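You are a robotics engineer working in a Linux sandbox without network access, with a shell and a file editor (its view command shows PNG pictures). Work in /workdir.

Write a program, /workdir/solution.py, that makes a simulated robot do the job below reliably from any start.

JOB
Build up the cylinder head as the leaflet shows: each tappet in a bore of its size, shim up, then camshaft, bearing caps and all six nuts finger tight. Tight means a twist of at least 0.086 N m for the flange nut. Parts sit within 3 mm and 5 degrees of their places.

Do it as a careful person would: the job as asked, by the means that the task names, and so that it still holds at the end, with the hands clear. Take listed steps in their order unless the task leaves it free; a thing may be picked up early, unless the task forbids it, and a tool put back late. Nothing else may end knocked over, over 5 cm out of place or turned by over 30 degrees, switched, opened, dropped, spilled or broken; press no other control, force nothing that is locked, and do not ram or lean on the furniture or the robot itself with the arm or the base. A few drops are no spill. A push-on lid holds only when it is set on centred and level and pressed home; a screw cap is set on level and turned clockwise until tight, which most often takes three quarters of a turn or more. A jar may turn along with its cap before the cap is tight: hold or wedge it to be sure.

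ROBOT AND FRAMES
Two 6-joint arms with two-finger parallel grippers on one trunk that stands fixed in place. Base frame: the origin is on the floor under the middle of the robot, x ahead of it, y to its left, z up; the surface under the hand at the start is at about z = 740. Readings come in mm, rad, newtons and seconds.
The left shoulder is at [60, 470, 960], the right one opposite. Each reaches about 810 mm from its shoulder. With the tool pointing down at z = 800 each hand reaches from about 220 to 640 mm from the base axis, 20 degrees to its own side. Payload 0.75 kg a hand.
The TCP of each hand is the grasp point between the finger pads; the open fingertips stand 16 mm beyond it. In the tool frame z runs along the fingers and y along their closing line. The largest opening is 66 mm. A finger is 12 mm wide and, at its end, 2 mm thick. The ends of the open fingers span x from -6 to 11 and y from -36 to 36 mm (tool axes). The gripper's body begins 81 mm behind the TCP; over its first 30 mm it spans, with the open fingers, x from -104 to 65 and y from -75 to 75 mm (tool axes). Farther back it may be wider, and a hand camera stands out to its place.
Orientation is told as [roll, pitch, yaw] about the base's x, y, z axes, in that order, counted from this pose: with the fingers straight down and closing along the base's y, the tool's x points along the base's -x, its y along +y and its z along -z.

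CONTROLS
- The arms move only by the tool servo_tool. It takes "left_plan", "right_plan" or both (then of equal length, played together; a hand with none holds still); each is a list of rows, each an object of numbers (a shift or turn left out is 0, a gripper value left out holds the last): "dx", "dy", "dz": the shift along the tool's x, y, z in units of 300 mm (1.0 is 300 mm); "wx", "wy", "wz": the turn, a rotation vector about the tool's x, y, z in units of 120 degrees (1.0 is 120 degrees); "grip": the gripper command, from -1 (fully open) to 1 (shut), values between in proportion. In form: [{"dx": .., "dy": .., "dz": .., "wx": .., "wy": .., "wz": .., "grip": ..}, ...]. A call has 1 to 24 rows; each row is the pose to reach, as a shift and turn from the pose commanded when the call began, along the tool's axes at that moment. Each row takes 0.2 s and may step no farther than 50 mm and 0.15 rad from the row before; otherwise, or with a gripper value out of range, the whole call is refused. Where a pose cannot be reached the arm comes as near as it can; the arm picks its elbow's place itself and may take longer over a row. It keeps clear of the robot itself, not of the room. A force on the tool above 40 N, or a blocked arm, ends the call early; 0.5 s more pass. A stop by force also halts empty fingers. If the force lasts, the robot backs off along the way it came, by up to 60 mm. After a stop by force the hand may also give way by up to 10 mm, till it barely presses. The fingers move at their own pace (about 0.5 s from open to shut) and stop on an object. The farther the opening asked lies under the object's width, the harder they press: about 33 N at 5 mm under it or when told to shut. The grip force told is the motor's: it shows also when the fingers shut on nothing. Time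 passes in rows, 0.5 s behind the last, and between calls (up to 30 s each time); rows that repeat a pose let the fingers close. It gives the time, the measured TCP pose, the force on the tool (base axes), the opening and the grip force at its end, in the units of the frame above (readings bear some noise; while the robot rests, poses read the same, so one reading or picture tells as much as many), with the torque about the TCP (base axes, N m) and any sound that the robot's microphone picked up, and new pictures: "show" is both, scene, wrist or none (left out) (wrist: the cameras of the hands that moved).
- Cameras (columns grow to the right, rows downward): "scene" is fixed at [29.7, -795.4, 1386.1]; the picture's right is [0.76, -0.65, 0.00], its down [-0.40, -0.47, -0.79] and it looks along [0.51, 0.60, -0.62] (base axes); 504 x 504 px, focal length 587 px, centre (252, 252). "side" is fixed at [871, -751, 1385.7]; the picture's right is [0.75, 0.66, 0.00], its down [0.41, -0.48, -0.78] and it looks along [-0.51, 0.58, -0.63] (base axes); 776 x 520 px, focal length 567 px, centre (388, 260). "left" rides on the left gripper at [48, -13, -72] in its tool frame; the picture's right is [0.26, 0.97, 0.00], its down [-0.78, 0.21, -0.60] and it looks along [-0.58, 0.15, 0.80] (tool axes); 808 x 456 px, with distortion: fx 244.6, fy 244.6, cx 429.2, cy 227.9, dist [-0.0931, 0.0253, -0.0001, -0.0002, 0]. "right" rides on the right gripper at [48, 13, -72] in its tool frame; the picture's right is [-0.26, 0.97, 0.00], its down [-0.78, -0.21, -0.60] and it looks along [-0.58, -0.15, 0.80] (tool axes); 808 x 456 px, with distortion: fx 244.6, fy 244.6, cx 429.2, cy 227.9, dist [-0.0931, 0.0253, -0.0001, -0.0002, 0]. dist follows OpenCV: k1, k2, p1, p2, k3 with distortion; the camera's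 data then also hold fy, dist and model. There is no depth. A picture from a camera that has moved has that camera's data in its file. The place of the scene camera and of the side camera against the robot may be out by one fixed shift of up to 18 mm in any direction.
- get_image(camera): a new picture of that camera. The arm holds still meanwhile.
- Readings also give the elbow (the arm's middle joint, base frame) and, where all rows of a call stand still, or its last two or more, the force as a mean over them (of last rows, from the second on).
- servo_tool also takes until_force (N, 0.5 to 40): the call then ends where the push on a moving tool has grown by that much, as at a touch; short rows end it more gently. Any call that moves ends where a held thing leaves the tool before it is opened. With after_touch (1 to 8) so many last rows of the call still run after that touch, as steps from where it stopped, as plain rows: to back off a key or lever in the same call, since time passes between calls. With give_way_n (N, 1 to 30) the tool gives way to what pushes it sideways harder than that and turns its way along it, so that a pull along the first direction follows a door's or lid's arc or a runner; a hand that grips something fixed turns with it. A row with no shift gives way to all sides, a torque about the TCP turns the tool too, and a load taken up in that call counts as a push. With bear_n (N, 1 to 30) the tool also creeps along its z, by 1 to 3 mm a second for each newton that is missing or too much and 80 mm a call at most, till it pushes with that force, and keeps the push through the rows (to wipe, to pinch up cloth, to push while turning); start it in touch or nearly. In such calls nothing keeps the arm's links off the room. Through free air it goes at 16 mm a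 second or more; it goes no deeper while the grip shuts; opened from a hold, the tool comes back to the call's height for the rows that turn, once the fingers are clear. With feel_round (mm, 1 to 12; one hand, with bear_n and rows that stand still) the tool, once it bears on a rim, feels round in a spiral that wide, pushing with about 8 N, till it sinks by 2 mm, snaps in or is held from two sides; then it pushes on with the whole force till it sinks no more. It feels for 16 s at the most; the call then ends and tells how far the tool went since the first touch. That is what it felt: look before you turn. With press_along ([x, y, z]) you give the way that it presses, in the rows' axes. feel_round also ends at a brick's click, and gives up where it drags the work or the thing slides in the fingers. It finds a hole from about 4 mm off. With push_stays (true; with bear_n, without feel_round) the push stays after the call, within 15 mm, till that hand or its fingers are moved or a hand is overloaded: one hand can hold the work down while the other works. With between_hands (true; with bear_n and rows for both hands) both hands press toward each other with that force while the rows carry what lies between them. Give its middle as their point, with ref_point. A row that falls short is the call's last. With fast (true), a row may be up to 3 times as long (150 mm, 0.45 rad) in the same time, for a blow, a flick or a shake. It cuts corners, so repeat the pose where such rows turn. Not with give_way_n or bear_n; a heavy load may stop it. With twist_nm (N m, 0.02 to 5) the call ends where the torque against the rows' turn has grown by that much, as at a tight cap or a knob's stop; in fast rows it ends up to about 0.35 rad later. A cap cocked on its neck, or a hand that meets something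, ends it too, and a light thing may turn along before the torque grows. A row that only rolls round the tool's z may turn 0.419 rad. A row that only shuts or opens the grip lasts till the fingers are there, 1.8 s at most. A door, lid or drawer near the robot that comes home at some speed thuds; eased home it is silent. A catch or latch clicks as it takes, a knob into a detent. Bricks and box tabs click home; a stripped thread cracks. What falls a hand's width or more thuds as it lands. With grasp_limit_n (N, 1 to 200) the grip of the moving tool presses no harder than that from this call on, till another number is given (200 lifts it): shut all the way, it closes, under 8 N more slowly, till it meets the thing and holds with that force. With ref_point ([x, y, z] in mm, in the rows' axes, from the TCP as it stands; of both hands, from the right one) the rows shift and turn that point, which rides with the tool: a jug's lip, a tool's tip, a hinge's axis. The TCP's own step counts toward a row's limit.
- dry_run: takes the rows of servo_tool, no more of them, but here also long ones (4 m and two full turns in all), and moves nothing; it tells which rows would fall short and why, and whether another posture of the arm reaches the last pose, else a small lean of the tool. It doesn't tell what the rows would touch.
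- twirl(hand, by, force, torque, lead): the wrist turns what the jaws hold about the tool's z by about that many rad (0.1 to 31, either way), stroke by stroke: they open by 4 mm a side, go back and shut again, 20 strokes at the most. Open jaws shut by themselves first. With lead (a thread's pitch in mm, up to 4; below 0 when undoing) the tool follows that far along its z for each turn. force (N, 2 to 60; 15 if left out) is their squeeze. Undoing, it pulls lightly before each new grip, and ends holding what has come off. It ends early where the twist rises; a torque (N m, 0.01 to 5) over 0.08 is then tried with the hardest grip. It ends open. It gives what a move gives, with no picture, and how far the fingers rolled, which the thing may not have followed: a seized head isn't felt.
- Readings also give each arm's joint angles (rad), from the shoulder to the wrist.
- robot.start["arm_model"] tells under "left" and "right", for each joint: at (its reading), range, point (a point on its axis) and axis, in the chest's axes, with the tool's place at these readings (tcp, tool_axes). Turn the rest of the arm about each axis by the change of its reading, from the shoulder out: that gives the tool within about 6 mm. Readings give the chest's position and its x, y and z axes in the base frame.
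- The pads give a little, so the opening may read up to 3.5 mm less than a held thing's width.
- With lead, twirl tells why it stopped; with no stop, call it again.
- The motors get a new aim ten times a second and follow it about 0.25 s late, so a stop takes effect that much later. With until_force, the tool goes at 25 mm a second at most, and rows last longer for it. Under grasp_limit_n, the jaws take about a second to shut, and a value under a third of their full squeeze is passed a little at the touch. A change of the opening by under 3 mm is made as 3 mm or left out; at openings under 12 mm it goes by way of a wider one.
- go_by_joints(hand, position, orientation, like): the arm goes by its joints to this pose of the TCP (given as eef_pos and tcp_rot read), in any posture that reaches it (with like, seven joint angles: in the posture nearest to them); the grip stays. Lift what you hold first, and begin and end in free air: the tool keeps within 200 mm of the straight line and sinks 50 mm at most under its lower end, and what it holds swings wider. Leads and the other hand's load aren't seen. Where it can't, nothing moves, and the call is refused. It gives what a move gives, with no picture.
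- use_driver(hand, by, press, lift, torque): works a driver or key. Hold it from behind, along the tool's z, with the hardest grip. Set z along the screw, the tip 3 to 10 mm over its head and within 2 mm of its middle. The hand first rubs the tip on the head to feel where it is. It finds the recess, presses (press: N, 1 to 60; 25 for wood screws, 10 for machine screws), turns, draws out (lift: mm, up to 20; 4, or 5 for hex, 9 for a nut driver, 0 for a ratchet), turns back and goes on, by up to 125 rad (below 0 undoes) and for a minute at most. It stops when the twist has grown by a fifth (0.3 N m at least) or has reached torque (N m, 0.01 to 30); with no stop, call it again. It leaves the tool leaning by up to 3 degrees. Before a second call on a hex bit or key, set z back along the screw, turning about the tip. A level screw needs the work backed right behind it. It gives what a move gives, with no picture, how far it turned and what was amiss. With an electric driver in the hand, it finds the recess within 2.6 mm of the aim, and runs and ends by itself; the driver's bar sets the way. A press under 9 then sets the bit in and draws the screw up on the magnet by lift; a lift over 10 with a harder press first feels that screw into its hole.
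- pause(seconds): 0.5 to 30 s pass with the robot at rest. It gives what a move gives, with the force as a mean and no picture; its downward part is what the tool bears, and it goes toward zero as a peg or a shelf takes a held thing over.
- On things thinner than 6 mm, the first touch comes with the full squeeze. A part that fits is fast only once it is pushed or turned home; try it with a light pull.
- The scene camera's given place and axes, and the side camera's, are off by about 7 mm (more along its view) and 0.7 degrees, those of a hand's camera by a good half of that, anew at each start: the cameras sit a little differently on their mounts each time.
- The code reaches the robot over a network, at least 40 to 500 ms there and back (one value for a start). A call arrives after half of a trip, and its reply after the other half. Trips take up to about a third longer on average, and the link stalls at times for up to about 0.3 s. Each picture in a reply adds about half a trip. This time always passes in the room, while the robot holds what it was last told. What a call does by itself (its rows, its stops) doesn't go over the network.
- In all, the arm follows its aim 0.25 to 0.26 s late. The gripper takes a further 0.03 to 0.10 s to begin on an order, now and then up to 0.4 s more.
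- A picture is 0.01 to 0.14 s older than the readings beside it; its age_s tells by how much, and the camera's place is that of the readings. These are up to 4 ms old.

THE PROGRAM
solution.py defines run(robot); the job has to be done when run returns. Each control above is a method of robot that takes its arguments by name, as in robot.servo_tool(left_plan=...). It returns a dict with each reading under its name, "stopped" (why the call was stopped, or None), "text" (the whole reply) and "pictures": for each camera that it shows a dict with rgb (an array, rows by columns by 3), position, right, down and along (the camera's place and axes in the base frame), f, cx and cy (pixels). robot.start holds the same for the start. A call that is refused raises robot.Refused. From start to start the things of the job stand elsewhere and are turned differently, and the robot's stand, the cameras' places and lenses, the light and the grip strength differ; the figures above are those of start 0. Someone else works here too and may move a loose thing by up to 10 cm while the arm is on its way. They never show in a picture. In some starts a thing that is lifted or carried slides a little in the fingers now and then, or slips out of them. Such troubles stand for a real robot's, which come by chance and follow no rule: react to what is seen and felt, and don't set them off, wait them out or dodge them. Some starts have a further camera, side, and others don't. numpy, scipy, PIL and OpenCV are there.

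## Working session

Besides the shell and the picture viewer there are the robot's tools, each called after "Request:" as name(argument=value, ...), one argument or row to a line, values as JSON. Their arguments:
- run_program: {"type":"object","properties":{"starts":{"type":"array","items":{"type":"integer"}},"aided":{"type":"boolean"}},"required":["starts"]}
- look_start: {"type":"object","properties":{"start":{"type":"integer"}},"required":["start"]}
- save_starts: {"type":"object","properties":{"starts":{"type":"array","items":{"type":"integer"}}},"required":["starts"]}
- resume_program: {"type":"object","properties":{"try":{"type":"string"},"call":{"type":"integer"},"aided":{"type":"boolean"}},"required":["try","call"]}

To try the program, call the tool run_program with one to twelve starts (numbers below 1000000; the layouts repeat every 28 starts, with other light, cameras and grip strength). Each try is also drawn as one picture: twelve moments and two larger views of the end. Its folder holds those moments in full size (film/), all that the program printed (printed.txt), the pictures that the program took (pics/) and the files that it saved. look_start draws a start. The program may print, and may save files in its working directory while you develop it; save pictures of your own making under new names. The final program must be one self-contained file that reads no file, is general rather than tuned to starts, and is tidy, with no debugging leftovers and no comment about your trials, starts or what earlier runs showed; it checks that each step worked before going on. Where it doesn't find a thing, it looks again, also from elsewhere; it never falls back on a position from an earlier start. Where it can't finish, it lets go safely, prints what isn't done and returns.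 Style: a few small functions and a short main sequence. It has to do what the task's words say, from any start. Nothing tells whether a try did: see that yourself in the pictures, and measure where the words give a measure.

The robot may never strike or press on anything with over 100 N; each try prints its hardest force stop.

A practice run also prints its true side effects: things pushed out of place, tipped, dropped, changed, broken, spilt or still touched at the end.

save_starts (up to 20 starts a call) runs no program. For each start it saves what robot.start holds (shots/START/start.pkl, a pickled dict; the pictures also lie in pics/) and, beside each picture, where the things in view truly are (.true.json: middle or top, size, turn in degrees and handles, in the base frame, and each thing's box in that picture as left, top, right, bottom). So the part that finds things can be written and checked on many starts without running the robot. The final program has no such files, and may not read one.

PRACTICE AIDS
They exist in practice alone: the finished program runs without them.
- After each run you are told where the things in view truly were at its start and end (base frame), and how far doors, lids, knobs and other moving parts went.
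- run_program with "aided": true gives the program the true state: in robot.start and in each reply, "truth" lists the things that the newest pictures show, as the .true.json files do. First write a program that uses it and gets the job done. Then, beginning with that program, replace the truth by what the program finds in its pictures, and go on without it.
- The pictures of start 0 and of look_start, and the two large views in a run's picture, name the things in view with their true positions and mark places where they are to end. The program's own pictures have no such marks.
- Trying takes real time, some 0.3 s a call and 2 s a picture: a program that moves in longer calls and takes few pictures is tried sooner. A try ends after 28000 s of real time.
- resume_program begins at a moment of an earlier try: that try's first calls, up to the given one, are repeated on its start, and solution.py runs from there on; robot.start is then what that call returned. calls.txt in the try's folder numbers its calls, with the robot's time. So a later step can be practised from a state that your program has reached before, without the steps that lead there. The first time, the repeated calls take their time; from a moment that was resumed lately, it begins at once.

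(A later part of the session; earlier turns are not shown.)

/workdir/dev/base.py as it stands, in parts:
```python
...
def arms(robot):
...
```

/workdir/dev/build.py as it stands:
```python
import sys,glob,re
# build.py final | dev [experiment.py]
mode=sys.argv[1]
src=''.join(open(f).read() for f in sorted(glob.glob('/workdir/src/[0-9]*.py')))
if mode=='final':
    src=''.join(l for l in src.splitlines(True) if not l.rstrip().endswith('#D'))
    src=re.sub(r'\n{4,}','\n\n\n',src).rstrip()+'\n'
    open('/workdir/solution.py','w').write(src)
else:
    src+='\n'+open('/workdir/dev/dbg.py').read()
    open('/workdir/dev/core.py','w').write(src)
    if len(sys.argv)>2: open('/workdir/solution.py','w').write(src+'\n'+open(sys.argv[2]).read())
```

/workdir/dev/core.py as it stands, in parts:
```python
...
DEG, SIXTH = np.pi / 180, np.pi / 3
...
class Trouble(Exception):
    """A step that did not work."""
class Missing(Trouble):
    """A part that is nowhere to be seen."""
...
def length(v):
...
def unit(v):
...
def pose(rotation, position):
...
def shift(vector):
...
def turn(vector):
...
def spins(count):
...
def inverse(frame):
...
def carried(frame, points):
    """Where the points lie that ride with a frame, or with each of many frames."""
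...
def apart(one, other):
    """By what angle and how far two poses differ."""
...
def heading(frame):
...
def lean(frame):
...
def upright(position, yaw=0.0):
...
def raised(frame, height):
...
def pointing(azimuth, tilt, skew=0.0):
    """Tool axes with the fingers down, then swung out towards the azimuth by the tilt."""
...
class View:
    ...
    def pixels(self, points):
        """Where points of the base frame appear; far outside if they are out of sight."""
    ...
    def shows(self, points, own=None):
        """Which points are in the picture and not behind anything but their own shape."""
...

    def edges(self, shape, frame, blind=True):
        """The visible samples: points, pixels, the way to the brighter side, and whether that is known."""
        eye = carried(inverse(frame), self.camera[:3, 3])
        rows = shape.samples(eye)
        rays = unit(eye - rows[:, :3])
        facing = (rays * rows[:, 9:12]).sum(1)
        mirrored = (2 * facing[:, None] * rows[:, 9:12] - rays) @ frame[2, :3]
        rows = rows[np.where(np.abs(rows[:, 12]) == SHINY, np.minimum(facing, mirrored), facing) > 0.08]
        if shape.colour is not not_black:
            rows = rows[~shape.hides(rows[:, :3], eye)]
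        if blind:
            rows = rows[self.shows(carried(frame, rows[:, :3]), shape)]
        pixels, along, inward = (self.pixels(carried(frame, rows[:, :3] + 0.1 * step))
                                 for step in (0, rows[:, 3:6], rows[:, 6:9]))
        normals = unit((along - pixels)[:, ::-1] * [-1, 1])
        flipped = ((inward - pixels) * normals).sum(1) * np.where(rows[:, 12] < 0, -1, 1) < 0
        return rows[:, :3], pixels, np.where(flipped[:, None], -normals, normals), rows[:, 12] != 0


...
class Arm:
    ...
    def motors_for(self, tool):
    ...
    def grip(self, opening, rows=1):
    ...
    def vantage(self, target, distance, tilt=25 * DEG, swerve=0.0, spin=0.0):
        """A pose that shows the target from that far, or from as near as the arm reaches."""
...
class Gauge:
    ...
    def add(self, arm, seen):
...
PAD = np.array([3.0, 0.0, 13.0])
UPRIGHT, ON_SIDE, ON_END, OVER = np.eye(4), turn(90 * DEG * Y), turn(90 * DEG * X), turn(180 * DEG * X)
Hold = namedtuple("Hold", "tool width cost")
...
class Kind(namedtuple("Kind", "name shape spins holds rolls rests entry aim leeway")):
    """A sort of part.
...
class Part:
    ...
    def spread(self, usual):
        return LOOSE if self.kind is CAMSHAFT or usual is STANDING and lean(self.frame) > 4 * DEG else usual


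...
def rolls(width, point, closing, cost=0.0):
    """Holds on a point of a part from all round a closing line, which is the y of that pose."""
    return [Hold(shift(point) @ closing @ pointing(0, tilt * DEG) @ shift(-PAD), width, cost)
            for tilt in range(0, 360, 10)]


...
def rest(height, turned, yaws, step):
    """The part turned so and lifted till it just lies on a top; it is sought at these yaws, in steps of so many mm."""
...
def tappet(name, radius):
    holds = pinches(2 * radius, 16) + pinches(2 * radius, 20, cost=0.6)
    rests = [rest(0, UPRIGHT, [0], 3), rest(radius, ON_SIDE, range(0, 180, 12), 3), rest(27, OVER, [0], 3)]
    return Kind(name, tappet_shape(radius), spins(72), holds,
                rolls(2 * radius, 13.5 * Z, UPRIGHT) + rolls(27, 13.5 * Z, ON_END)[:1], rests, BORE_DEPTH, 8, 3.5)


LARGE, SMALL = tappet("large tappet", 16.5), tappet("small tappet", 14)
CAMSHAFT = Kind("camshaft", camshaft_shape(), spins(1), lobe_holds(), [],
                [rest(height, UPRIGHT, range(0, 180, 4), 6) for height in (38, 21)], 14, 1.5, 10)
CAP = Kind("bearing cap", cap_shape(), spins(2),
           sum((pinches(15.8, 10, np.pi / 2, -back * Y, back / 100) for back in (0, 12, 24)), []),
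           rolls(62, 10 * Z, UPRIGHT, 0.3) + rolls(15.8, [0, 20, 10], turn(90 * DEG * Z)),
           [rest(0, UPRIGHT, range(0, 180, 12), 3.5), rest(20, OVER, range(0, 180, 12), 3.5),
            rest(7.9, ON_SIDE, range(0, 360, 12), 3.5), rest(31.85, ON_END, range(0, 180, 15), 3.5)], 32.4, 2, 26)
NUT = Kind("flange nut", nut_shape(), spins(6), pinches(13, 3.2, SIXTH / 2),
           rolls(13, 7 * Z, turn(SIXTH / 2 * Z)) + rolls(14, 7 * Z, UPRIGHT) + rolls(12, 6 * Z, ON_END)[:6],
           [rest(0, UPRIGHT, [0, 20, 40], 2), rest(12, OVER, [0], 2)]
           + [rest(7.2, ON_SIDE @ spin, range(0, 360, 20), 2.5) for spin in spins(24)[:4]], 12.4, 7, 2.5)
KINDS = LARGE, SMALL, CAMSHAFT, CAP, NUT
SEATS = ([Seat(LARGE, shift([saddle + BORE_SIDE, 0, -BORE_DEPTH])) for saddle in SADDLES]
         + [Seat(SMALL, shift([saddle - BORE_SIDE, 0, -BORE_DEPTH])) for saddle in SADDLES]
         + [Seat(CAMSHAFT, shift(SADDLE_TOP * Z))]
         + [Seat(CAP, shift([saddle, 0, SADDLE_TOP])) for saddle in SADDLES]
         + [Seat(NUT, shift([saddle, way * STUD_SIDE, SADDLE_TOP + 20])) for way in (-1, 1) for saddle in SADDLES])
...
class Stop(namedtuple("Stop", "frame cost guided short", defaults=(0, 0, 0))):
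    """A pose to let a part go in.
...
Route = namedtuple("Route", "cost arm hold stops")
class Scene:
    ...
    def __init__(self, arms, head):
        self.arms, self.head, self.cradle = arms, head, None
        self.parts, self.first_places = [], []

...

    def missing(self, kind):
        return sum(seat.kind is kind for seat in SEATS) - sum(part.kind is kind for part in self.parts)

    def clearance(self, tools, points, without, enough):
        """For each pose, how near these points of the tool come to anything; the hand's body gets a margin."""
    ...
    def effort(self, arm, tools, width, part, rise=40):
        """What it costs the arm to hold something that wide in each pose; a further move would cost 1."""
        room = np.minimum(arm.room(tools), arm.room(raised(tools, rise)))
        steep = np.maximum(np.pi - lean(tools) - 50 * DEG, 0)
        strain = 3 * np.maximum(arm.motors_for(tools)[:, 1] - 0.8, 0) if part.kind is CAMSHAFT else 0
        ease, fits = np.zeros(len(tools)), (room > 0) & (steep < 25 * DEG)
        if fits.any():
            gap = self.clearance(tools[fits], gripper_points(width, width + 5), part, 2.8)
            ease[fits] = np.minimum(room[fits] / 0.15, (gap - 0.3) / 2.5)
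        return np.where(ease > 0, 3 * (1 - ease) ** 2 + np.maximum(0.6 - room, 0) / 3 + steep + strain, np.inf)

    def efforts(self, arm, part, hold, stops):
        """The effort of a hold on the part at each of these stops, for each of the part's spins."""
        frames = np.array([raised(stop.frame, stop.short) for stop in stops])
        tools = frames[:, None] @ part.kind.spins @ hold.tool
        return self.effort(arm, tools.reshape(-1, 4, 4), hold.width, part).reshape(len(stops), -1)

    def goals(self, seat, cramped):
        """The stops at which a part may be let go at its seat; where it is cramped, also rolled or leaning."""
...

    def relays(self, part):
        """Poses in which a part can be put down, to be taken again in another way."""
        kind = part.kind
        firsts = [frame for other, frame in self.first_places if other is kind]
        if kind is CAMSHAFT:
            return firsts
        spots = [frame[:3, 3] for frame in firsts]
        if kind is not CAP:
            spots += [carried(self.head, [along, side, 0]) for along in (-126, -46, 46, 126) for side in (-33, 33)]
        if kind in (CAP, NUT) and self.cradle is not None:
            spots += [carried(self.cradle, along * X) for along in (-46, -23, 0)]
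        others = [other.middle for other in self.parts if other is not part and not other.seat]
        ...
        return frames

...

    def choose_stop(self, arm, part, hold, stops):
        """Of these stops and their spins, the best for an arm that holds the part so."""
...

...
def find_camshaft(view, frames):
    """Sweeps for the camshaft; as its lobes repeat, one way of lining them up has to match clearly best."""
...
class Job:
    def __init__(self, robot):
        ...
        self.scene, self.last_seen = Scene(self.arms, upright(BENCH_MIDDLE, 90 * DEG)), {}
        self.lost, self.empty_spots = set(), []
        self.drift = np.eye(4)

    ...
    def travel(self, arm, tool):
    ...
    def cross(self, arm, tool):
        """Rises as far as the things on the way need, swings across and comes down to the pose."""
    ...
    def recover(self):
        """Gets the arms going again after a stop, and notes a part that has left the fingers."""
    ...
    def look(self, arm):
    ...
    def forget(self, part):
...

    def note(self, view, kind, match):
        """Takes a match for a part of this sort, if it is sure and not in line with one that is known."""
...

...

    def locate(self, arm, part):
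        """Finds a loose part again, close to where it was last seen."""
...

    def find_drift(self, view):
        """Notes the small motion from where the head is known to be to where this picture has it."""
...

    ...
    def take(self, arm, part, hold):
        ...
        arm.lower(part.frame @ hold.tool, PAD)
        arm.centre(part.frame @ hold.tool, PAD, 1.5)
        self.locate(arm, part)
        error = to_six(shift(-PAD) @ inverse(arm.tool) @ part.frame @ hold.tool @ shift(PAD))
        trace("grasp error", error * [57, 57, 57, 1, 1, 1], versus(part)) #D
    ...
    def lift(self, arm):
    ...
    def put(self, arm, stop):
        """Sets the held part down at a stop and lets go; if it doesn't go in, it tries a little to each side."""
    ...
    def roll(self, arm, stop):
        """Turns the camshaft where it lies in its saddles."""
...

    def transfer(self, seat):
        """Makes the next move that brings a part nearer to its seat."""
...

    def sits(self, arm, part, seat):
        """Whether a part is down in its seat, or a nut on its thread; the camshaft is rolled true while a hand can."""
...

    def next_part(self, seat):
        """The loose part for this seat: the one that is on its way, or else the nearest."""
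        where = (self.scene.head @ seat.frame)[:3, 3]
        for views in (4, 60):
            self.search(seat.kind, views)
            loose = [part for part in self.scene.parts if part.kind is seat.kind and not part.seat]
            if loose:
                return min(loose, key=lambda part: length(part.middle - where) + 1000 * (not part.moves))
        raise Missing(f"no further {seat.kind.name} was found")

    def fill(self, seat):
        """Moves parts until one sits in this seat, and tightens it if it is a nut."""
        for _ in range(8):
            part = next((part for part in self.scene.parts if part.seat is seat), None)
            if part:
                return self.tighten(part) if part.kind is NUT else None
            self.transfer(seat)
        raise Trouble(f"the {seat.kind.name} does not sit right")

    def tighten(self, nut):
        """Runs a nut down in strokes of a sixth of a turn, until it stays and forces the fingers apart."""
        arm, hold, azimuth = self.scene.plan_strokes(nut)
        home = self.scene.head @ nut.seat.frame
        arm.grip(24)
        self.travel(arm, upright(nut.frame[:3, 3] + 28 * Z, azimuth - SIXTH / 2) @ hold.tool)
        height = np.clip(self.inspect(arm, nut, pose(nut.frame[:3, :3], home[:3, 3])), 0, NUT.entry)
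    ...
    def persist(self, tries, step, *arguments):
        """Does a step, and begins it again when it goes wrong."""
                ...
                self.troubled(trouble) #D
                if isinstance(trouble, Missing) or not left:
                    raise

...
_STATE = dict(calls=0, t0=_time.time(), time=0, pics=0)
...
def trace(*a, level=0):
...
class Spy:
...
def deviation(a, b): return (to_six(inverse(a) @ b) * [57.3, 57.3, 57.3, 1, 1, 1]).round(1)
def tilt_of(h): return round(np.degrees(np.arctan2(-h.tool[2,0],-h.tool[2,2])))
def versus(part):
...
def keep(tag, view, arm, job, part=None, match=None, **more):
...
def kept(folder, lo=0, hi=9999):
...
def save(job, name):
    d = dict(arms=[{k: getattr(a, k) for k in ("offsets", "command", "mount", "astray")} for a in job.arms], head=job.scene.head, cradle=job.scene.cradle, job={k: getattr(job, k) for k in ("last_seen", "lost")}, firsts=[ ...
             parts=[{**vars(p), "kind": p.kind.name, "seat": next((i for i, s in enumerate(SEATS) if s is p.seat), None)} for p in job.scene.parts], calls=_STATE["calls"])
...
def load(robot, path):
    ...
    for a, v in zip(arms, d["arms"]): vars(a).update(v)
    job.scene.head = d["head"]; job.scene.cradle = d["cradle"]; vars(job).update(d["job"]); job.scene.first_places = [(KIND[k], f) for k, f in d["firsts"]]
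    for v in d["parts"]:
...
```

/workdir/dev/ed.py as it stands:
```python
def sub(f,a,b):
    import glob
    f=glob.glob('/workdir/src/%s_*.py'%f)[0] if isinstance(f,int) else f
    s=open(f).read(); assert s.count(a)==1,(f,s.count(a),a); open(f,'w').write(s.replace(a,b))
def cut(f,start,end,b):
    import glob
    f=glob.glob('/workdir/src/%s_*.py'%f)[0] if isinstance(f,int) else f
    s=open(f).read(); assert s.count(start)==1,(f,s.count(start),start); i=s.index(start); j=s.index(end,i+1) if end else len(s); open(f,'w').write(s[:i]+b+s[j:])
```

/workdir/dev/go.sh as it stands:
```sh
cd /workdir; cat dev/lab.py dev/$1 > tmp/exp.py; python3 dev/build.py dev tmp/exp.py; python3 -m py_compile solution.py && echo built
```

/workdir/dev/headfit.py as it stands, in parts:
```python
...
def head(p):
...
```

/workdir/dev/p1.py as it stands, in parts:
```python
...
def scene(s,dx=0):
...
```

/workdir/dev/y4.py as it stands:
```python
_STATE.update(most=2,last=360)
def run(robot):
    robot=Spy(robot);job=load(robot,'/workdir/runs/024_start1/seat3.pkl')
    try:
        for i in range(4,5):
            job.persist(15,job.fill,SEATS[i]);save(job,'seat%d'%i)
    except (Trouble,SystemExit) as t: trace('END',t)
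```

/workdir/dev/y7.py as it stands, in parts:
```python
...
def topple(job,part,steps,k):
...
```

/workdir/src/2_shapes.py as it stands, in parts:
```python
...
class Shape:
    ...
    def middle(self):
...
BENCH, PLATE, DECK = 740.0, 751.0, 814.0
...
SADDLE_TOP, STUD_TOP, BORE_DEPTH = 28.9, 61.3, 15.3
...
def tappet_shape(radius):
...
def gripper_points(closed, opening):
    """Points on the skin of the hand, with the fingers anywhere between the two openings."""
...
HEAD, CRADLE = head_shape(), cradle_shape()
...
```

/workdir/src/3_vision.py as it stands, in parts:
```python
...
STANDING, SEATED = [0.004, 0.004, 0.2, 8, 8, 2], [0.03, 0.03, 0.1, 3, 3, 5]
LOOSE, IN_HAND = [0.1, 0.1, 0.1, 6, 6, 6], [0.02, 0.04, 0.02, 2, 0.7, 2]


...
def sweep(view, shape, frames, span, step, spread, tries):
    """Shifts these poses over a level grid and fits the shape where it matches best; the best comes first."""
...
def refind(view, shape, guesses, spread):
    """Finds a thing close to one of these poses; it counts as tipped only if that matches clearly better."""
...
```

View /workdir/tmp/z.png

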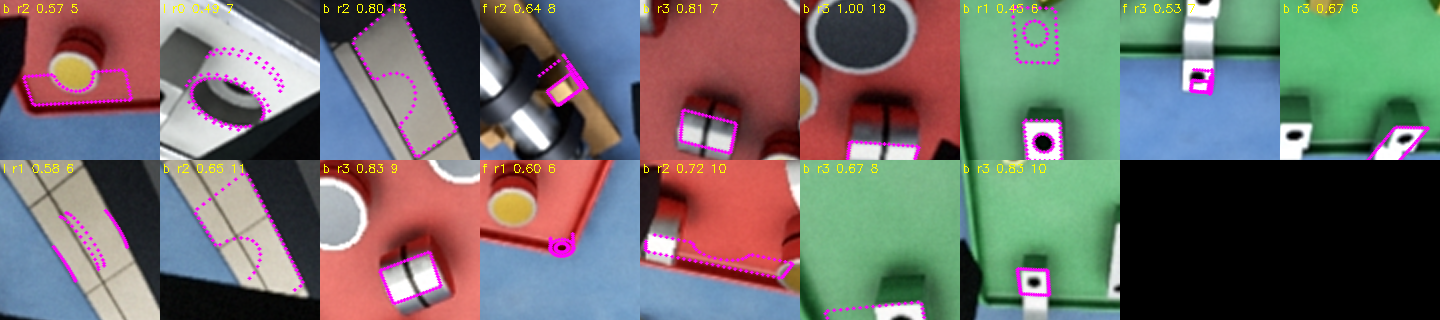

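```bash
cd /workdir && cat > tmp/e.py <<'E'
from ed import *
sub(3,'''LOOSE, IN_HAND = [0.1, 0.1, 0.1, 6, 6, 6], [0.02, 0.04, 0.02, 2, 0.7, 2]
''','''LOOSE, FALLEN, IN_HAND = [0.1, 0.1, 0.1, 6, 6, 6], [0.1, 0.1, 0.2, 8, 8, 3], [0.02, 0.04, 0.02, 2, 0.7, 2]
''')
sub(5,'''        return LOOSE if self.kind is CAMSHAFT or usual is STANDING and lean(self.frame) > 4 * DEG else usual
''','''        return LOOSE if self.kind is CAMSHAFT else FALLEN if usual is STANDING and lean(self.frame) > 4 * DEG else usual
''')
sub(5,'''    rests = [rest(0, UPRIGHT, [0], 3), rest(radius, ON_SIDE, range(0, 180, 12), 3), rest(27, OVER, [0], 3)]
    return Kind(name, tappet_shape(radius), spins(72), holds,
                rolls(2 * radius, 13.5 * Z, UPRIGHT) + rolls(27, 13.5 * Z, ON_END)[:1], rests, BORE_DEPTH, 8, 3.5)
''','''    rests = [rest(0, UPRIGHT, [0], 3), rest(27, OVER, [0], 3), rest(radius, ON_SIDE, range(0, 180, 12), 3)]
    return Kind(name, tappet_shape(radius), spins(72), holds, rolls(2 * radius, 13.5 * Z, UPRIGHT), rests,
                BORE_DEPTH, 8, 3.5)
''')
sub(5,'''    return [Hold(shift(point) @ closing @ pointing(0, tilt * DEG) @ shift(-PAD), width, cost)''','''    return [Hold(shift(point) @ closing @ pointing(0, tilt * DEG) @ shift(-PAD), width, cost)''')
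sub(6,"self.parts, self.first_places = [], []","self.parts, self.first_places, self.snags = [], [], []")
sub(6,'''        ease, fits = np.zeros(len(tools)), (room > 0) & (steep < 25 * DEG)
''','''        for snag in self.snags:
            alike = (tools[:, :3, 1:3] * snag[:3, 1:3]).sum(1) ** 2 > 0.9
            strain += 0.4 * (length(tools[:, :3, 3] - snag[:3, 3]) < 20) * alike[:, 0] * alike.sum(1)
        ease, fits = np.zeros(len(tools)), (room > 0) & (steep < 25 * DEG)
''')
sub(6,'''        strain = 3 * np.maximum(arm.motors_for(tools)[:, 1] - 0.8, 0) if part.kind is CAMSHAFT else 0
''','''        strain = part.fallen * (np.pi - lean(tools)) ** 2 / 2
        if part.kind is CAMSHAFT:
            strain = 3 * np.maximum(arm.motors_for(tools)[:, 1] - 0.8, 0)
''')
cut(6,'    def relays(','    def choose_stop','''    def free_spots(self, part):
        """Where there is room to put a small part down, the nearest first."""
        spots = [frame[:3, 3] for kind, frame in self.first_places if kind is part.kind]
        if part.kind is not CAP:
            spots += [carried(self.head, [along, side, 0]) for along in (-126, -46, 46, 126) for side in (-33, 33)]
        if part.kind in (CAP, NUT) and self.cradle is not None:
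            spots += [carried(self.cradle, along * X) for along in (-46, -23, 0)]
        others = [other.middle for other in self.parts if other is not part and not other.seat]
        return sorted((spot for spot in spots if all(length(spot - other) > 40 for other in others)),
                      key=lambda spot: length(spot - part.middle))

    def relays(self, part):
        """Poses in which a part can be put down, to be taken again in another way."""
        if part.kind is CAMSHAFT:
            return [frame for kind, frame in self.first_places if kind is CAMSHAFT]
        yaws = np.radians(range(0, 360 // len(part.kind.spins), 10))
        return [upright(spot, yaw) for spot in self.free_spots(part) for yaw in yaws]

    def rightings(self, part):
        """The stops at which a fallen part stands again or tips onto its foot, and those on the way there."""
        shape = part.kind.shape
        ways = [(UPRIGHT, 0), (raised(turn(20 * DEG * Y), shape.high[0] / 3), 0.1)]
        ways += [(lying.frame, np.inf) for lying in part.kind.rests[2:]]
        return [Stop(upright(spot, yaw * DEG) @ shift(carried(way, shape.middle) * [-1, -1, 0]) @ way, cost)
                for spot in self.free_spots(part)[:4] for yaw in range(0, 360, 20) for way, cost in ways]

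    def route(self, part, stops):
        """The cheapest way over these stops: its cost, its first arm and hold, and what it costs from each stop on."""
        takes = list(itertools.product(self.arms, part.kind.rolls if part.fallen else part.kind.holds))
        efforts = np.array([self.efforts(arm, part, hold, [Stop(part.frame), *stops]).min(1) for arm, hold in takes])
        costs = finals = np.array([stop.cost for stop in stops], float)
        for _ in range(5):
            totals = efforts + (efforts[:, 1:] + costs).min(1, keepdims=True) + [[hold.cost + 1] for _, hold in takes]
            costs = np.where(finals < np.inf, finals, totals[:, 1:].min(0))
        stops = [stop._replace(cost=cost) for stop, cost in zip(stops, costs)]
        return Route(totals[:, 0].min(), *takes[totals[:, 0].argmin()], stops)

    def plan(self, part, seat, thorough=False):
        """The route straight to the seat if that is easy, or else the best by way of relays."""
        route = self.route(part, self.rightings(part) if part.fallen else self.goals(seat, False))
        if not part.fallen and (thorough or route.cost > 2.2):
            route = self.route(part, self.goals(seat, True) + [Stop(frame, np.inf) for frame in self.relays(part)])
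        trace("PLAN", part.kind.name, part.frame[:3, 3], route.arm.side, float(route.cost), "tilt", tilt_of(route.hold), "FALLEN" * part.fallen) #D
        return route

''')
cut(7,'    def note(','    def locate(','''    def sightings(self, view, kind, centre, span):
        """The matches for parts of a sort round this point, the best first; a part that was lost may lie in any way."""
        lost, levels, matches = kind.name in self.lost, [BENCH + 2], []
        if lost and HEAD.distance(carried(inverse(self.scene.head), [*centre, DECK])) < span:
            levels += [DECK, DECK + kind.aim + next(seat.frame[2, 3] for seat in SEATS if seat.kind is kind)]
        for lying, level in itertools.product(kind.rests if lost or kind is CAMSHAFT else kind.rests[:1], levels):
            frames = [upright([*centre, level], yaw) @ lying.frame for yaw in lying.yaws]
            matches += (find_camshaft(view, frames) if kind is CAMSHAFT else
                        [match for match in sweep(view, kind.shape, frames, span, lying.step, (STANDING, FALLEN)[lost], 12)
                         if abs(match.frame[2, 3] - frames[0][2, 3]) < 18])
        return sorted(matches, key=lambda match: -match.grade)

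    def is_new(self, view, part):
        eye = view.camera[:3, 3]
        return all(length(np.cross(other.middle - eye, unit(part.middle - eye))) > 12 for other in self.scene.parts)

    def survey(self, view, centre):
        """Adds the parts that stand round this point and are not known yet."""
        for kind in KINDS:
            doubtful = kind.name in self.lost and kind is not CAMSHAFT
            share, count = (0.53, 140) if kind is CAMSHAFT else (0.55, 35) if doubtful else (0.7, 44)
            for match in self.sightings(view, kind, centre, 150) if self.scene.missing(kind) else []:
                part = Part(kind, match.frame)
                failures = sum(length(part.middle - spot) < 15 for spot in self.empty_spots)
                if (match.share > share + 0.07 * failures and match.count > count and (match.grade > 4 or not doubtful)
                        and self.is_new(view, part) and self.scene.missing(kind)):
                    trace("found", kind.name, match[:2], match.grade, part.middle, np.degrees(lean(part.frame)), versus(part)) #D
                    self.scene.add(part, kind.name not in self.lost)
                    if doubtful:
                        self.identify(part)
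                        break

    def close_up(self, part):
        """Brings a hand's camera as near to a part as there is room for, each time from another side."""
        arm, swerve = self.arms[int(part.middle[1] < 0)], next(self.swerves)
        for distance in range(120, 300, 15):
            tool = arm.vantage(part.middle, distance, 15 * DEG, swerve)
            if self.scene.clearance(tool[None], gripper_points(0, 66), None, 20)[0] > 15:
                break
        self.travel(arm, tool)
        arm.grip(66)
        return arm

    def identify(self, part):
        """Finds from close by how a part lies that fell or was turned over, and whether it is there at all."""
        arm = self.close_up(part)
        self.forget(part)
        view = self.look(arm)
        for match in self.sightings(view, part.kind, part.middle[:2], 36):
            found = Part(part.kind, match.frame)
            if match.share > 0.6 and match.grade > 8 and self.is_new(view, found):
                trace("IDENTIFIED", match[:2], match.grade, found.middle, np.degrees(lean(found.frame)), versus(found)) #D
                keep("identify", view, arm, self, part=part, match=match) #D
                return self.scene.add(found, False)
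        trace("NOT IDENTIFIED") #D
        keep("identify", view, arm, self, part=part, match=match) #D
        self.empty_spots.append(part.middle)

    def search(self, kind, views):
        """Looks over the bench, from where the parts of this sort are likeliest, until all are known."""
        offsets = [(0, 0)] * 2 + sorted(itertools.product(range(-330, 331, 110), range(-900, 901, 180)), key=length)
        centres = [centre for centre in self.last_seen[kind.name][:2] + offsets
                   if 200 < centre[0] < self.scene.head[0, 3] + 230 and abs(centre[1]) < 620]
        for centre in (2 * centres)[:views]:
            if not self.scene.missing(kind):
                return
            arm = self.arms[int(centre[1] < 0)]
            self.travel(arm, arm.vantage(np.r_[centre, BENCH + 15], 255, 10 * DEG, next(self.swerves) * (kind is not CAMSHAFT)))
            if arm.opening < 60:
                arm.grip(66)
            view = self.look(arm)
            keep("survey", view, arm, self, centre=centre) #D
            self.survey(view, centre)

''')
sub(6,'''    def missing(self, kind):''','''    def add(self, part, untouched):
        """Notes a part; where it stood untouched is a place to put one down, and the camshaft shows its cradle's."""
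        self.parts.append(part)
        if untouched:
            self.first_places.append((part.kind, part.frame))
            if part.kind is CAMSHAFT and abs(part.frame[2, 3] - PLATE - 28) < 7:
                self.cradle = upright([*part.frame[:2, 3], PLATE], heading(part.frame))

    def missing(self, kind):''')
sub(7,'''        self.lost, self.empty_spots = set(), []
''','''        self.lost, self.empty_spots, self.swerves = set(), [], itertools.cycle((0, 0.6, -0.6))
''')
sub(7,'''        arm.centre(part.frame @ hold.tool, PAD, 1.5)
        self.locate(arm, part)
''','''        arm.centre(part.frame @ hold.tool, PAD, 1.5)
        self.locate(arm, part, needed=False)
''')
cut(7,'    def locate(','    def find_drift','''    def locate(self, arm, part, needed=True):
        """Finds a loose part again, close to where it was last seen."""
        view, before = self.look(arm), part.frame
        match = refind(view, part.kind.shape, [before], part.spread(STANDING))
        trace("locate", match[:2], deviation(part.frame, match.frame)) #D
        keep("locate", view, arm, self, part=part, match=match) #D
        if match.share > (0.3 if part.kind is CAMSHAFT else 0.45) and match.count > 15:
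            part.frame = match.frame
        elif needed:
            self.forget(part)
            self.empty_spots.append(part.middle)
            raise Trouble(f"the {part.kind.name} is not where it was")
        if apart(before, part.frame)[0] > (25 if part.fallen else 10) * DEG:
            raise Trouble(f"the {part.kind.name} has turned")

''')
cut(7,'    def transfer(','    def sits(','''    def transfer(self, part, seat, arm):
        """Makes the next move that brings a part nearer to its seat; an arm may hold it already."""
        route, fallen = self.scene.plan(part, seat, bool(arm)), part.fallen
        home = self.scene.head @ seat.frame
        bedded = part.kind is CAMSHAFT and np.all(np.abs(carried(inverse(home), part.frame[:3, 3])) < [2.5, 5, 8])
        if not arm:
            arm = route.arm
            if route.cost == np.inf:
                self.forget(part)
                raise Trouble(f"no way to bring the {part.kind.name} to its place")
            self.take(arm, part, route.hold)
            if not bedded:
                self.lift(arm)
        stop = self.scene.choose_stop(arm, part, arm.hold, route.stops)
        trace("STOP", "roll" if bedded and not arm.weight else "seat" if stop.guided else "relay", stop.frame[:3, 3], "lean", np.degrees(lean(stop.frame)), stop.short, "hand", 180 - np.degrees(lean(arm.tool)), 180 - np.degrees(lean(stop.frame @ arm.hold.tool))) #D
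        if bedded and not arm.weight:
            self.roll(arm, stop)
        else:
            self.put(arm, stop)
        part.frame, part.moves = pose(stop.frame[:3, :3], part.frame[:3, 3]), part.moves + 1
        if fallen and not part.fallen:
            self.identify(part)
        elif stop.guided and self.sits(arm, part, seat):
            part.seat = seat

''')
cut(7,'    def next_part(','    def tighten(','''    def next_part(self, seat):
        """The loose part for this seat: the one that is on its way, or else the nearest; it may have dropped in."""
        self.search(seat.kind, 80)
        if self.scene.missing(seat.kind):
            raise Missing(f"a {seat.kind.name} is nowhere to be seen")
        where = (self.scene.head @ seat.frame)[:3, 3]
        loose = [part for part in self.scene.parts if part.kind is seat.kind and not part.seat]
        part = min(loose, key=lambda part: length(part.middle - where) + 1000 * (not part.moves))
        if not (part.moves or part.fallen) and length((part.frame[:3, 3] - where)[:2]) < 8:
            part.seat = seat if self.sits(self.close_up(part), part, seat) else None
        return part

    def fill(self, seat):
        """Moves parts until one sits in this seat, and tightens it if it is a nut."""
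        for _ in range(12):
            part = next((part for part in self.scene.parts if part.seat is seat), None)
            if part:
                return self.tighten(part) if part.kind is NUT else None
            arm = next((arm for arm in self.arms if arm.load), None)
            part = arm.load if arm else self.next_part(seat)
            if not part.seat:
                self.transfer(part, seat, arm)
        raise Trouble(f"the {seat.kind.name} does not sit right")

''')
sub(7,'''                if isinstance(trouble, Missing) or not left:
''','''                self.scene.snags += [arm.tool for arm in self.arms]
                if isinstance(trouble, Missing) or not left:
''')
E
dev/py ../tmp/e.py && cat > dev/y8.py <<'E'
_STATE.update(most=14,last=900)
def run(robot):
    robot=Spy(robot);job=load(robot,'/workdir/runs/FOLDER/fallen.pkl')
    def right(kind):
        for _ in range(9):
            arm=next((a for a in job.arms if a.load),None)
            if not arm: job.search(kind,5)
            P=[arm.load] if arm else [p for p in job.scene.parts if p.kind is kind and p.fallen]
            if not P: return
            job.transfer(max(P,key=lambda p:p.moves),next(s for s in SEATS if s.kind is kind),arm)
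    try:
        for kind in ORDER: job.persist(3,job.search,kind,6)
        for kind in ORDER:
            try: job.persist(6,right,kind)
            except Trouble: pass
    except (Trouble,SystemExit) as t: trace('END',t)
E
cat > dev/fl.sh <<'E'
sed "s/FOLDER/$1/; s/ORDER/($2)/" /workdir/dev/y8.py > /workdir/dev/y4.py; sh /workdir/dev/go.sh y4.py; grep "SAVED fallen " /workdir/runs/$1/trace.txt
E
sh dev/fl.sh 033_start45 "CAP,NUT,LARGE,SMALL"; cat dev/p7.py | head -30
```

```text
built
[265 436s c37] SAVED fallen 265
from p1 import *
def filled(s,i):
    S=scene(s)
    for seat in SEATS[:i+1]:
        p=next(p for p in S.parts if p.kind is seat.kind and not p.seat);p.frame=S.head@seat.frame;p.seat=seat
    return S,p
if __name__=='__main__':
  S,nut=filled(12,11)
  for arm in S.arms:
    b=np.degrees(arm.bearing(nut.frame[:3,3]));az=np.round(b/10)*10+np.arange(-40,41,10);print(arm.side,az)
    for t in (40,45,50,55,60,65):
        h=pinches(13.3,3.2)[(t+40)//5]
        T=np.array([upright(nut.frame[:3,3],a*DEG)@h.tool for a in az])
        m=arm.motors_for(T);r=np.minimum(m-LOWEST,HIGHEST-m);g=S.clearance(T,gripper_points(18,23),nut,9)
        print(t,' '.join('%5.2f(%d)%5.1f'%(a.min(),a.argmin(),c) for a,c in zip(r,g)))
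```

```bash
cd /workdir && cat > dev/p8.py <<'E'
from p1 import *
import time,sys
rng=np.random.default_rng(0)
for s in map(int,sys.argv[1:]):
  for K in (SMALL,CAP,NUT):
    for i in range(1,len(K.rests)):
        if K is NUT and i in (3,5): continue
        S=scene(s);p=[p for p in S.parts if p.kind is K][rng.integers(3)];r=K.rests[i].frame;yaw=rng.uniform(0,6.28)
        p.frame=upright(p.frame[:3,3],yaw)@shift(carried(r,K.shape.middle)*[-1,-1,0])@r;o='';t0=time.time()
        while p.fallen and len(o)<150:
            R=S.plan(p,SEATS[0])
            if R.cost==np.inf: o+=' INF';break
            f=S.choose_stop(R.arm,p,R.hold,[Stop(p.frame)]).frame;st=S.choose_stop(R.arm,p,R.hold,R.stops)
            o+=' [%.1f w%d %d>%d lean %d z%d]'%(R.cost,R.hold.width,180-np.degrees(lean(f@R.hold.tool)),180-np.degrees(lean(st.frame@R.hold.tool)),np.degrees(lean(st.frame)),st.frame[2,3]);p.frame=st.frame
        print(s,K.name[:5],i,int(np.degrees(yaw)),o,'%.0fs'%(time.time()-t0),flush=True)
E
(dev/py p8.py 0 21 > tmp/a.txt 2>&1 &  dev/py p8.py 11 1 > tmp/b.txt 2>&1; wait); cat tmp/a.txt tmp/b.txt
```

```text
Still running in the background as job /tmp/bash_jobs.1000/48cb09a5d2bb (pid 6429).
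```

```bash
cd /workdir && cat tmp/a.txt tmp/b.txt
```

```text
0 small 1 97  [3.3 w28 50>40 lean 90 z828] [1.5 w28 30>40 lean 19 z818] 515s
11 small 1 97  [3.8 w28 50>40 lean 90 z758] [1.9 w28 31>50 lean 19 z818] 165s
11 small 2 14  [2.1 w28 14>60 lean 19 z748] 92s
11 beari 1 292  [4.6 w15 49>40 lean 90 z782] [1.7 w15 49>40 lean 0 z751] 14s
11 beari 2 328  [3.4 w62 0>0 lean 90 z758] [1.9 w62 40>30 lean 19 z753] 19s
11 beari 3 262  [2.8 w15 9>9 lean 90 z782] [1.7 w15 49>40 lean 0 z751] 18s
11 flang 1 195  [3.4 w14 40>50 lean 90 z751] [1.6 w14 20>50 lean 19 z816] 120s
11 flang 2 293  [1.6 w14 30>39 lean 19 z746] 60s
11 flang 4 0  [1.8 w13 19>53 lean 19 z746] 54s
```

```bash
cd /workdir && kill -- -$(cat /tmp/bash_jobs.1000/48cb09a5d2bb/pid); cat > tmp/e.py <<'E'
from ed import *
sub(6,'''        return self.effort(arm, tools.reshape(-1, 4, 4), hold.width, part).reshape(len(stops), -1)
''','''        skews, costs = np.abs(tools[..., 2, 1]) * part.fallen, np.full(tools.shape[:2], np.inf)
        level = skews < np.minimum(skews.min(1, keepdims=True) + 0.02, 0.4)
        if level.any():
            costs[level] = self.effort(arm, tools[level], hold.width, part) + skews[level]
        return costs
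''')
sub(6,'''        ways = [(UPRIGHT, 0), (raised(turn(20 * DEG * Y), shape.high[0] / 3), 0.1)]
''','''        ways = [(raised(turn(angle * axis), angle * half), angle / 2)
                for axis, half in zip((Y, X), shape.high) for angle in (10 * DEG, 20 * DEG)]
''')
E
dev/py ../tmp/e.py; python3 dev/build.py dev; (timeout 500 dev/py p8.py 0 21 > tmp/a.txt 2>&1 & timeout 500 dev/py p8.py 11 1 > tmp/b.txt 2>&1; wait); cat tmp/a.txt tmp/b.txt
```

```text
0 small 1 97  [3.5 w28 50>40 lean 90 z828] [1.6 w28 30>39 lean 19 z818] 39s
0 small 2 14  [1.8 w28 20>50 lean 19 z748] 16s
0 beari 1 292  [5.0 w15 30>59 lean 90 z782] [1.7 w15 30>39 lean 19 z755] 35s
0 beari 2 328  [3.4 w62 10>10 lean 90 z758] [2.0 w62 40>30 lean 19 z746] 39s
0 beari 3 262  [1.7 w15 20>50 lean 19 z755] 19s
0 flang 1 195  [3.7 w14 40>50 lean 90 z751] [1.9 w14 9>60 lean 19 z816] 137s
0 flang 2 293  [1.6 w14 30>39 lean 19 z816] 82s
0 flang 4 0  [1.7 w13 19>50 lean 19 z816] 66s
21 small 1 12  [6.6 w28 40>50 lean 90 z828] [4.8 w28 0>70 lean 19 z818] 26s
21 small 2 262  INF 10s
11 small 1 97  INF 9s
11 small 2 14  [2.5 w28 0>70 lean 19 z818] 9s
11 beari 1 292  [4.5 w15 30>59 lean 90 z782] [1.7 w15 30>39 lean 19 z755] 33s
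11 beari 2 328  [3.4 w62 0>0 lean 90 z758] [2.0 w62 40>30 lean 19 z753] 27s
11 beari 3 262  [1.7 w15 20>50 lean 19 z755] 15s
11 flang 1 195  [3.4 w14 40>50 lean 90 z751] [1.7 w14 20>50 lean 19 z816] 80s
11 flang 2 293  [1.6 w14 30>39 lean 19 z746] 48s
11 flang 4 0  [1.8 w13 19>50 lean 19 z816] 49s
1 small 1 12  [3.3 w28 50>40 lean 90 z758] [1.6 w28 30>39 lean 19 z748] 74s
1 small 2 262  [1.7 w28 30>39 lean 19 z818] 37s
1 beari 1 310  [3.3 w15 39>50 lean 90 z775] [1.6 w15 30>39 lean 19 z755] 34s
1 beari 2 194  [3.2 w62 10>10 lean 90 z751] [1.9 w62 40>30 lean 19 z746] 35s
1 beari 3 152  [1.6 w15 30>39 lean 19 z755] 19s
```

```bash
cd /workdir && cat > tmp/e.py <<'E'
from ed import *
sub(6,'''        level = skews < np.minimum(skews.min(1, keepdims=True) + 0.02, 0.4)
        if level.any():
''','''        level = skews < [[0.6 if stop.frame is part.frame else 0.02] for stop in stops]
        if level.any():
''')
sub(6,'''        ways = [(raised(turn(angle * axis), angle * half), angle / 2)
                for axis, half in zip((Y, X), shape.high) for angle in (10 * DEG, 20 * DEG)]
''','''        ways = [(raised(turn(20 * DEG * axis), half / 3), 0) for axis, half in zip((Y, X), shape.high)]
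''')
sub(6,'''        shape = part.kind.shape
        ways =''','''        shape, shoulder = part.kind.shape, self.arms[int(part.middle[1] < 0)].shoulder
        spots = sorted(self.free(part, self.bare_spots), key=lambda spot: abs(length(spot - shoulder) - 440) - spot[0] / 4)
        ways =''')
sub(6,"for spot in self.free_spots(part)[:4] for yaw in range(0, 360, 20) for way, cost in ways]","for spot in spots[:1] + self.free_spots(part)[:1] for yaw in range(0, 360, 20) for way, cost in ways]")
sub(6,'''        others = [other.middle for other in self.parts if other is not part and not other.seat]
        return sorted((spot for spot in spots if all(length(spot - other) > 40 for other in others)),
                      key=lambda spot: length(spot - part.middle))
''','''        return sorted(self.free(part, spots), key=lambda spot: length(spot - part.middle))
''')
sub(6,'''    def free_spots(self''','''    def free(self, part, spots):
        others = [other.middle for other in self.parts if other is not part and not other.seat]
        return [spot for spot in spots if all(length(spot - other) > 40 for other in others)]

    def free_spots(self''')
sub(6,"self.parts, self.first_places, self.snags = [], [], []","self.parts, self.first_places, self.bare_spots, self.snags = [], [], [], []")
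sub(3,'''    def edges(self, shape''','''    def is_bare(self, spot):
        """Whether the top round this point is in sight and shows no edge."""
        patch = spot + np.mgrid[-45:46:2, -45:46:2, :1].reshape(3, -1).T
        if not self.shows(patch[::9]).all():
            return False
        slopes = cv2.remap(self.slopes(brightness, 1.5), self.pixels(patch)[None].astype(np.float32), None, cv2.INTER_LINEAR)
        return length(slopes).max() < 0.3

    def edges(self, shape''')
sub(7,'''        for kind in KINDS:
            doubtful =''','''        spots = np.r_[centre, BENCH + 2] + np.mgrid[-300:101:40, -240:241:40, :1].reshape(3, -1).T
        self.scene.bare_spots += [spot for spot in spots if 300 < spot[0] < 600 and abs(spot[1]) < 560 and view.is_bare(spot)]
        for kind in KINDS:
            doubtful =''')
sub(5,"rolls(2 * radius, 13.5 * Z, UPRIGHT), rests,\n                BORE","\n                rolls(2 * radius, 13.5 * Z, UPRIGHT) + rolls(27, 13.5 * Z, ON_END)[:1], rests, BORE")
sub(5,"holds, \n","holds,\n")
sub('/workdir/dev/dbg.py','firsts=[(k.name','bare=job.scene.bare_spots, firsts=[(k.name')
sub('/workdir/dev/dbg.py','job.scene.cradle = d["cradle"];','job.scene.cradle = d["cradle"]; job.scene.bare_spots = d.get("bare", []);')
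E
dev/py ../tmp/e.py; python3 dev/build.py dev; cat > tmp/a.py <<'E'
from core import *
ims=[]
for run in ('028_start39','028_start49','033_start30','028_start29'):
    for v in [v for v in kept('/tmp/store/'+run,0,70) if v.info['tag']=='survey'][:3]:
        centre=v.info['more']['centre'];spots = np.r_[centre, BENCH + 2] + np.mgrid[-300:101:40, -240:241:40, :1].reshape(3, -1).T
        im=v.rgb[...,::-1].copy()
        for s in spots:
            if 300 < s[0] < 600 and abs(s[1]) < 560 and v.is_bare(s): cv2.circle(im,tuple(v.pixels(s).astype(int).tolist()),6,(0,255,255),-1)
        ims.append(cv2.resize(im,None,fx=.5,fy=.5))
cv2.imwrite('/workdir/tmp/z.png',np.vstack([np.hstack(ims[i:i+3]) for i in range(0,len(ims),3)]))
E
dev/py ../tmp/a.py
```

```text
(no output)
```

View /workdir/tmp/z.png

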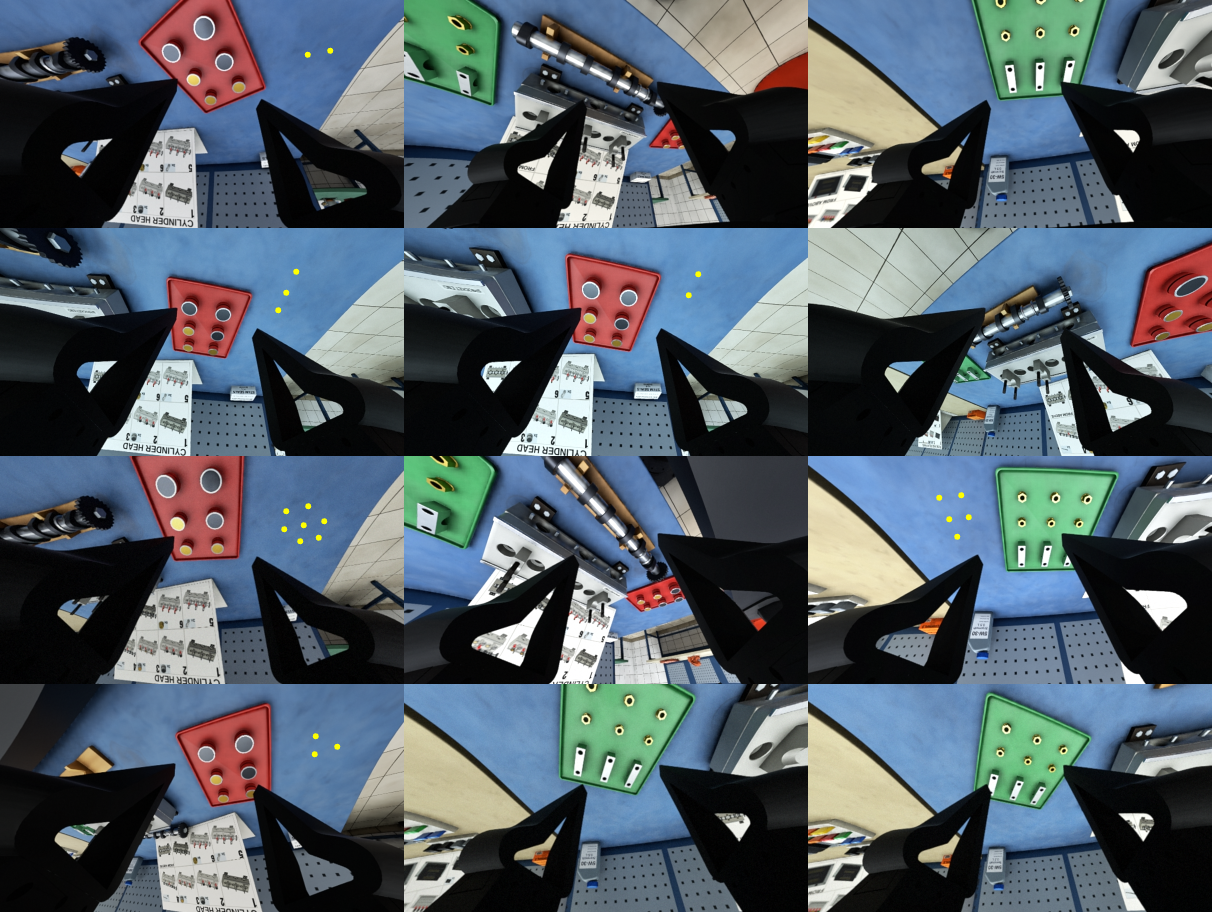

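```bash
cd /workdir && cat > tmp/e.py <<'E'
from ed import *
sub(7,'''        spots = np.r_[centre, BENCH + 2] + np.mgrid[-300:101:40, -240:241:40, :1].reshape(3, -1).T
        self.scene.bare_spots += [spot for spot in spots if 300 < spot[0] < 600 and abs(spot[1]) < 560 and view.is_bare(spot)]
''','')
sub(7,'''    def search(self''','''    def find_bare_spots(self, arm):
        """Looks for free bench where this arm moves with most ease."""
        centre = np.array([400, 400 * arm.way, BENCH + 2])
        self.travel(arm, arm.vantage(centre - 40 * X, 290, 0))
        spots = centre + np.mgrid[-80:101:20, -160:161:20, :1].reshape(3, -1).T
        self.scene.bare_spots = sorted(filter(self.look(arm).is_bare, spots), key=lambda spot: length(spot - centre))[:1]
        trace("BARE", self.scene.bare_spots) #D

    def search(self''')
sub(7,'''        route, fallen = self.scene.plan''','''        if part.fallen and not (arm or part.moves):
            self.find_bare_spots(self.arms[int(part.middle[1] < 0)])
        route, fallen = self.scene.plan''')
sub(6,'''        shape, shoulder = part.kind.shape, self.arms[int(part.middle[1] < 0)].shoulder
        spots = sorted(self.free(part, self.bare_spots), key=lambda spot: abs(length(spot - shoulder) - 440) - spot[0] / 4)
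''','''        shape = part.kind.shape
''')
sub(6,"for spot in spots[:1] + self.free_spots(part)[:1] for","for spot in (self.bare_spots + self.free_spots(part))[:2] for")
cut(6,'    def free(self','    def free_spots','')
sub(6,'''        return sorted(self.free(part, spots), key=lambda spot: length(spot - part.middle))
''','''        others = [other.middle for other in self.parts if other is not part and not other.seat]
        return sorted((spot for spot in spots if all(length(spot - other) > 40 for other in others)),
                      key=lambda spot: length(spot - part.middle))
''')
sub('/workdir/dev/p8.py',"o='';","o='';S.bare_spots=[np.array([400,np.sign(p.frame[1,3])*400,742])]*int(S.head[0,3]>520);")
E
dev/py ../tmp/e.py; python3 dev/build.py dev; (timeout 400 dev/py p8.py 21 > tmp/a.txt 2>&1 & timeout 400 dev/py p8.py 11 > tmp/b.txt 2>&1; wait); cat tmp/a.txt tmp/b.txt; sh dev/fl.sh 033_start45 "CAP,NUT,LARGE,SMALL"
```

```text
21 small 1 97  [3.2 w28 40>50 lean 90 z756] [1.4 w28 40>30 lean 19 z746] 2s
21 small 2 14  [2.7 w28 19>19 lean 90 z756] [1.4 w28 40>30 lean 19 z746] 2s
21 beari 1 292  [4.8 w15 30>59 lean 90 z773] [1.4 w15 30>39 lean 19 z752] 2s
21 beari 2 328  [3.2 w62 10>10 lean 90 z749] [1.7 w62 40>30 lean 19 z744] 2s
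21 beari 3 262  [1.5 w15 20>50 lean 19 z752] 1s
21 flang 1 195  [3.1 w13 50>40 lean 90 z749] [1.4 w13 40>30 lean 19 z744] 4s
21 flang 2 293  [1.4 w14 30>39 lean 19 z744] 1s
21 flang 4 0  [1.6 w13 19>50 lean 19 z746] 2s
11 small 1 97  [3.1 w28 50>40 lean 90 z756] [1.4 w28 40>30 lean 19 z746] 2s
11 small 2 14  [2.2 w28 14>59 lean 19 z748] 1s
11 beari 1 292  [4.2 w15 49>40 lean 90 z773] [1.4 w15 30>39 lean 19 z752] 3s
11 beari 2 328  [3.2 w62 10>10 lean 90 z749] [1.7 w62 40>30 lean 19 z753] 4s
11 beari 3 262  [1.5 w15 20>50 lean 19 z752] 1s
11 flang 1 195  [3.2 w13 50>40 lean 90 z749] [1.4 w13 40>30 lean 19 z744] 3s
11 flang 2 293  [1.4 w14 30>39 lean 19 z744] 2s
11 flang 4 0  [1.6 w13 19>50 lean 19 z746] 2s
built
[265 436s c37] SAVED fallen 265
```

```bash
cd /workdir && (sed -n '1,/arm.let_go(60)/p' dev/y7.py; cat <<'E'
_STATE.update(most=16,last=700)
def run(robot):
    robot=Spy(robot);job=Job(robot);job.persist(3,job.calibrate)
    for kind in KINDS: job.persist(3,job.search,kind,8)
    def right(kind):
        for _ in range(6):
            arm=next((a for a in job.arms if a.load),None)
            if not arm: job.search(kind,6)
            P=[arm.load] if arm else [p for p in job.scene.parts if p.kind is kind and p.fallen]
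            if not P: return
            job.transfer(max(P,key=lambda p:p.moves),next(s for s in SEATS if s.kind is kind),arm)
    k=int(job.scene.head[0,3]+job.scene.head[1,3])%2
    try:
      for i,(kind,s) in enumerate(((NUT,2),((LARGE,SMALL)[k],1),(CAP,1+k),(NUT,2))):
        part=[p for p in job.scene.parts if p.kind is kind][0]
        try: job.recover();topple(job,part,s,k)
        except Trouble as t: trace('TROUBLE',t)
        if part in job.scene.parts: job.forget(part)
        save(job,'seat%d'%i)
        try: job.persist(6,right,kind)
        except Trouble: pass
    except SystemExit as t: trace('END',t)
E
) > dev/y9.py; sh dev/go.sh y9.py
```

```text
built
```

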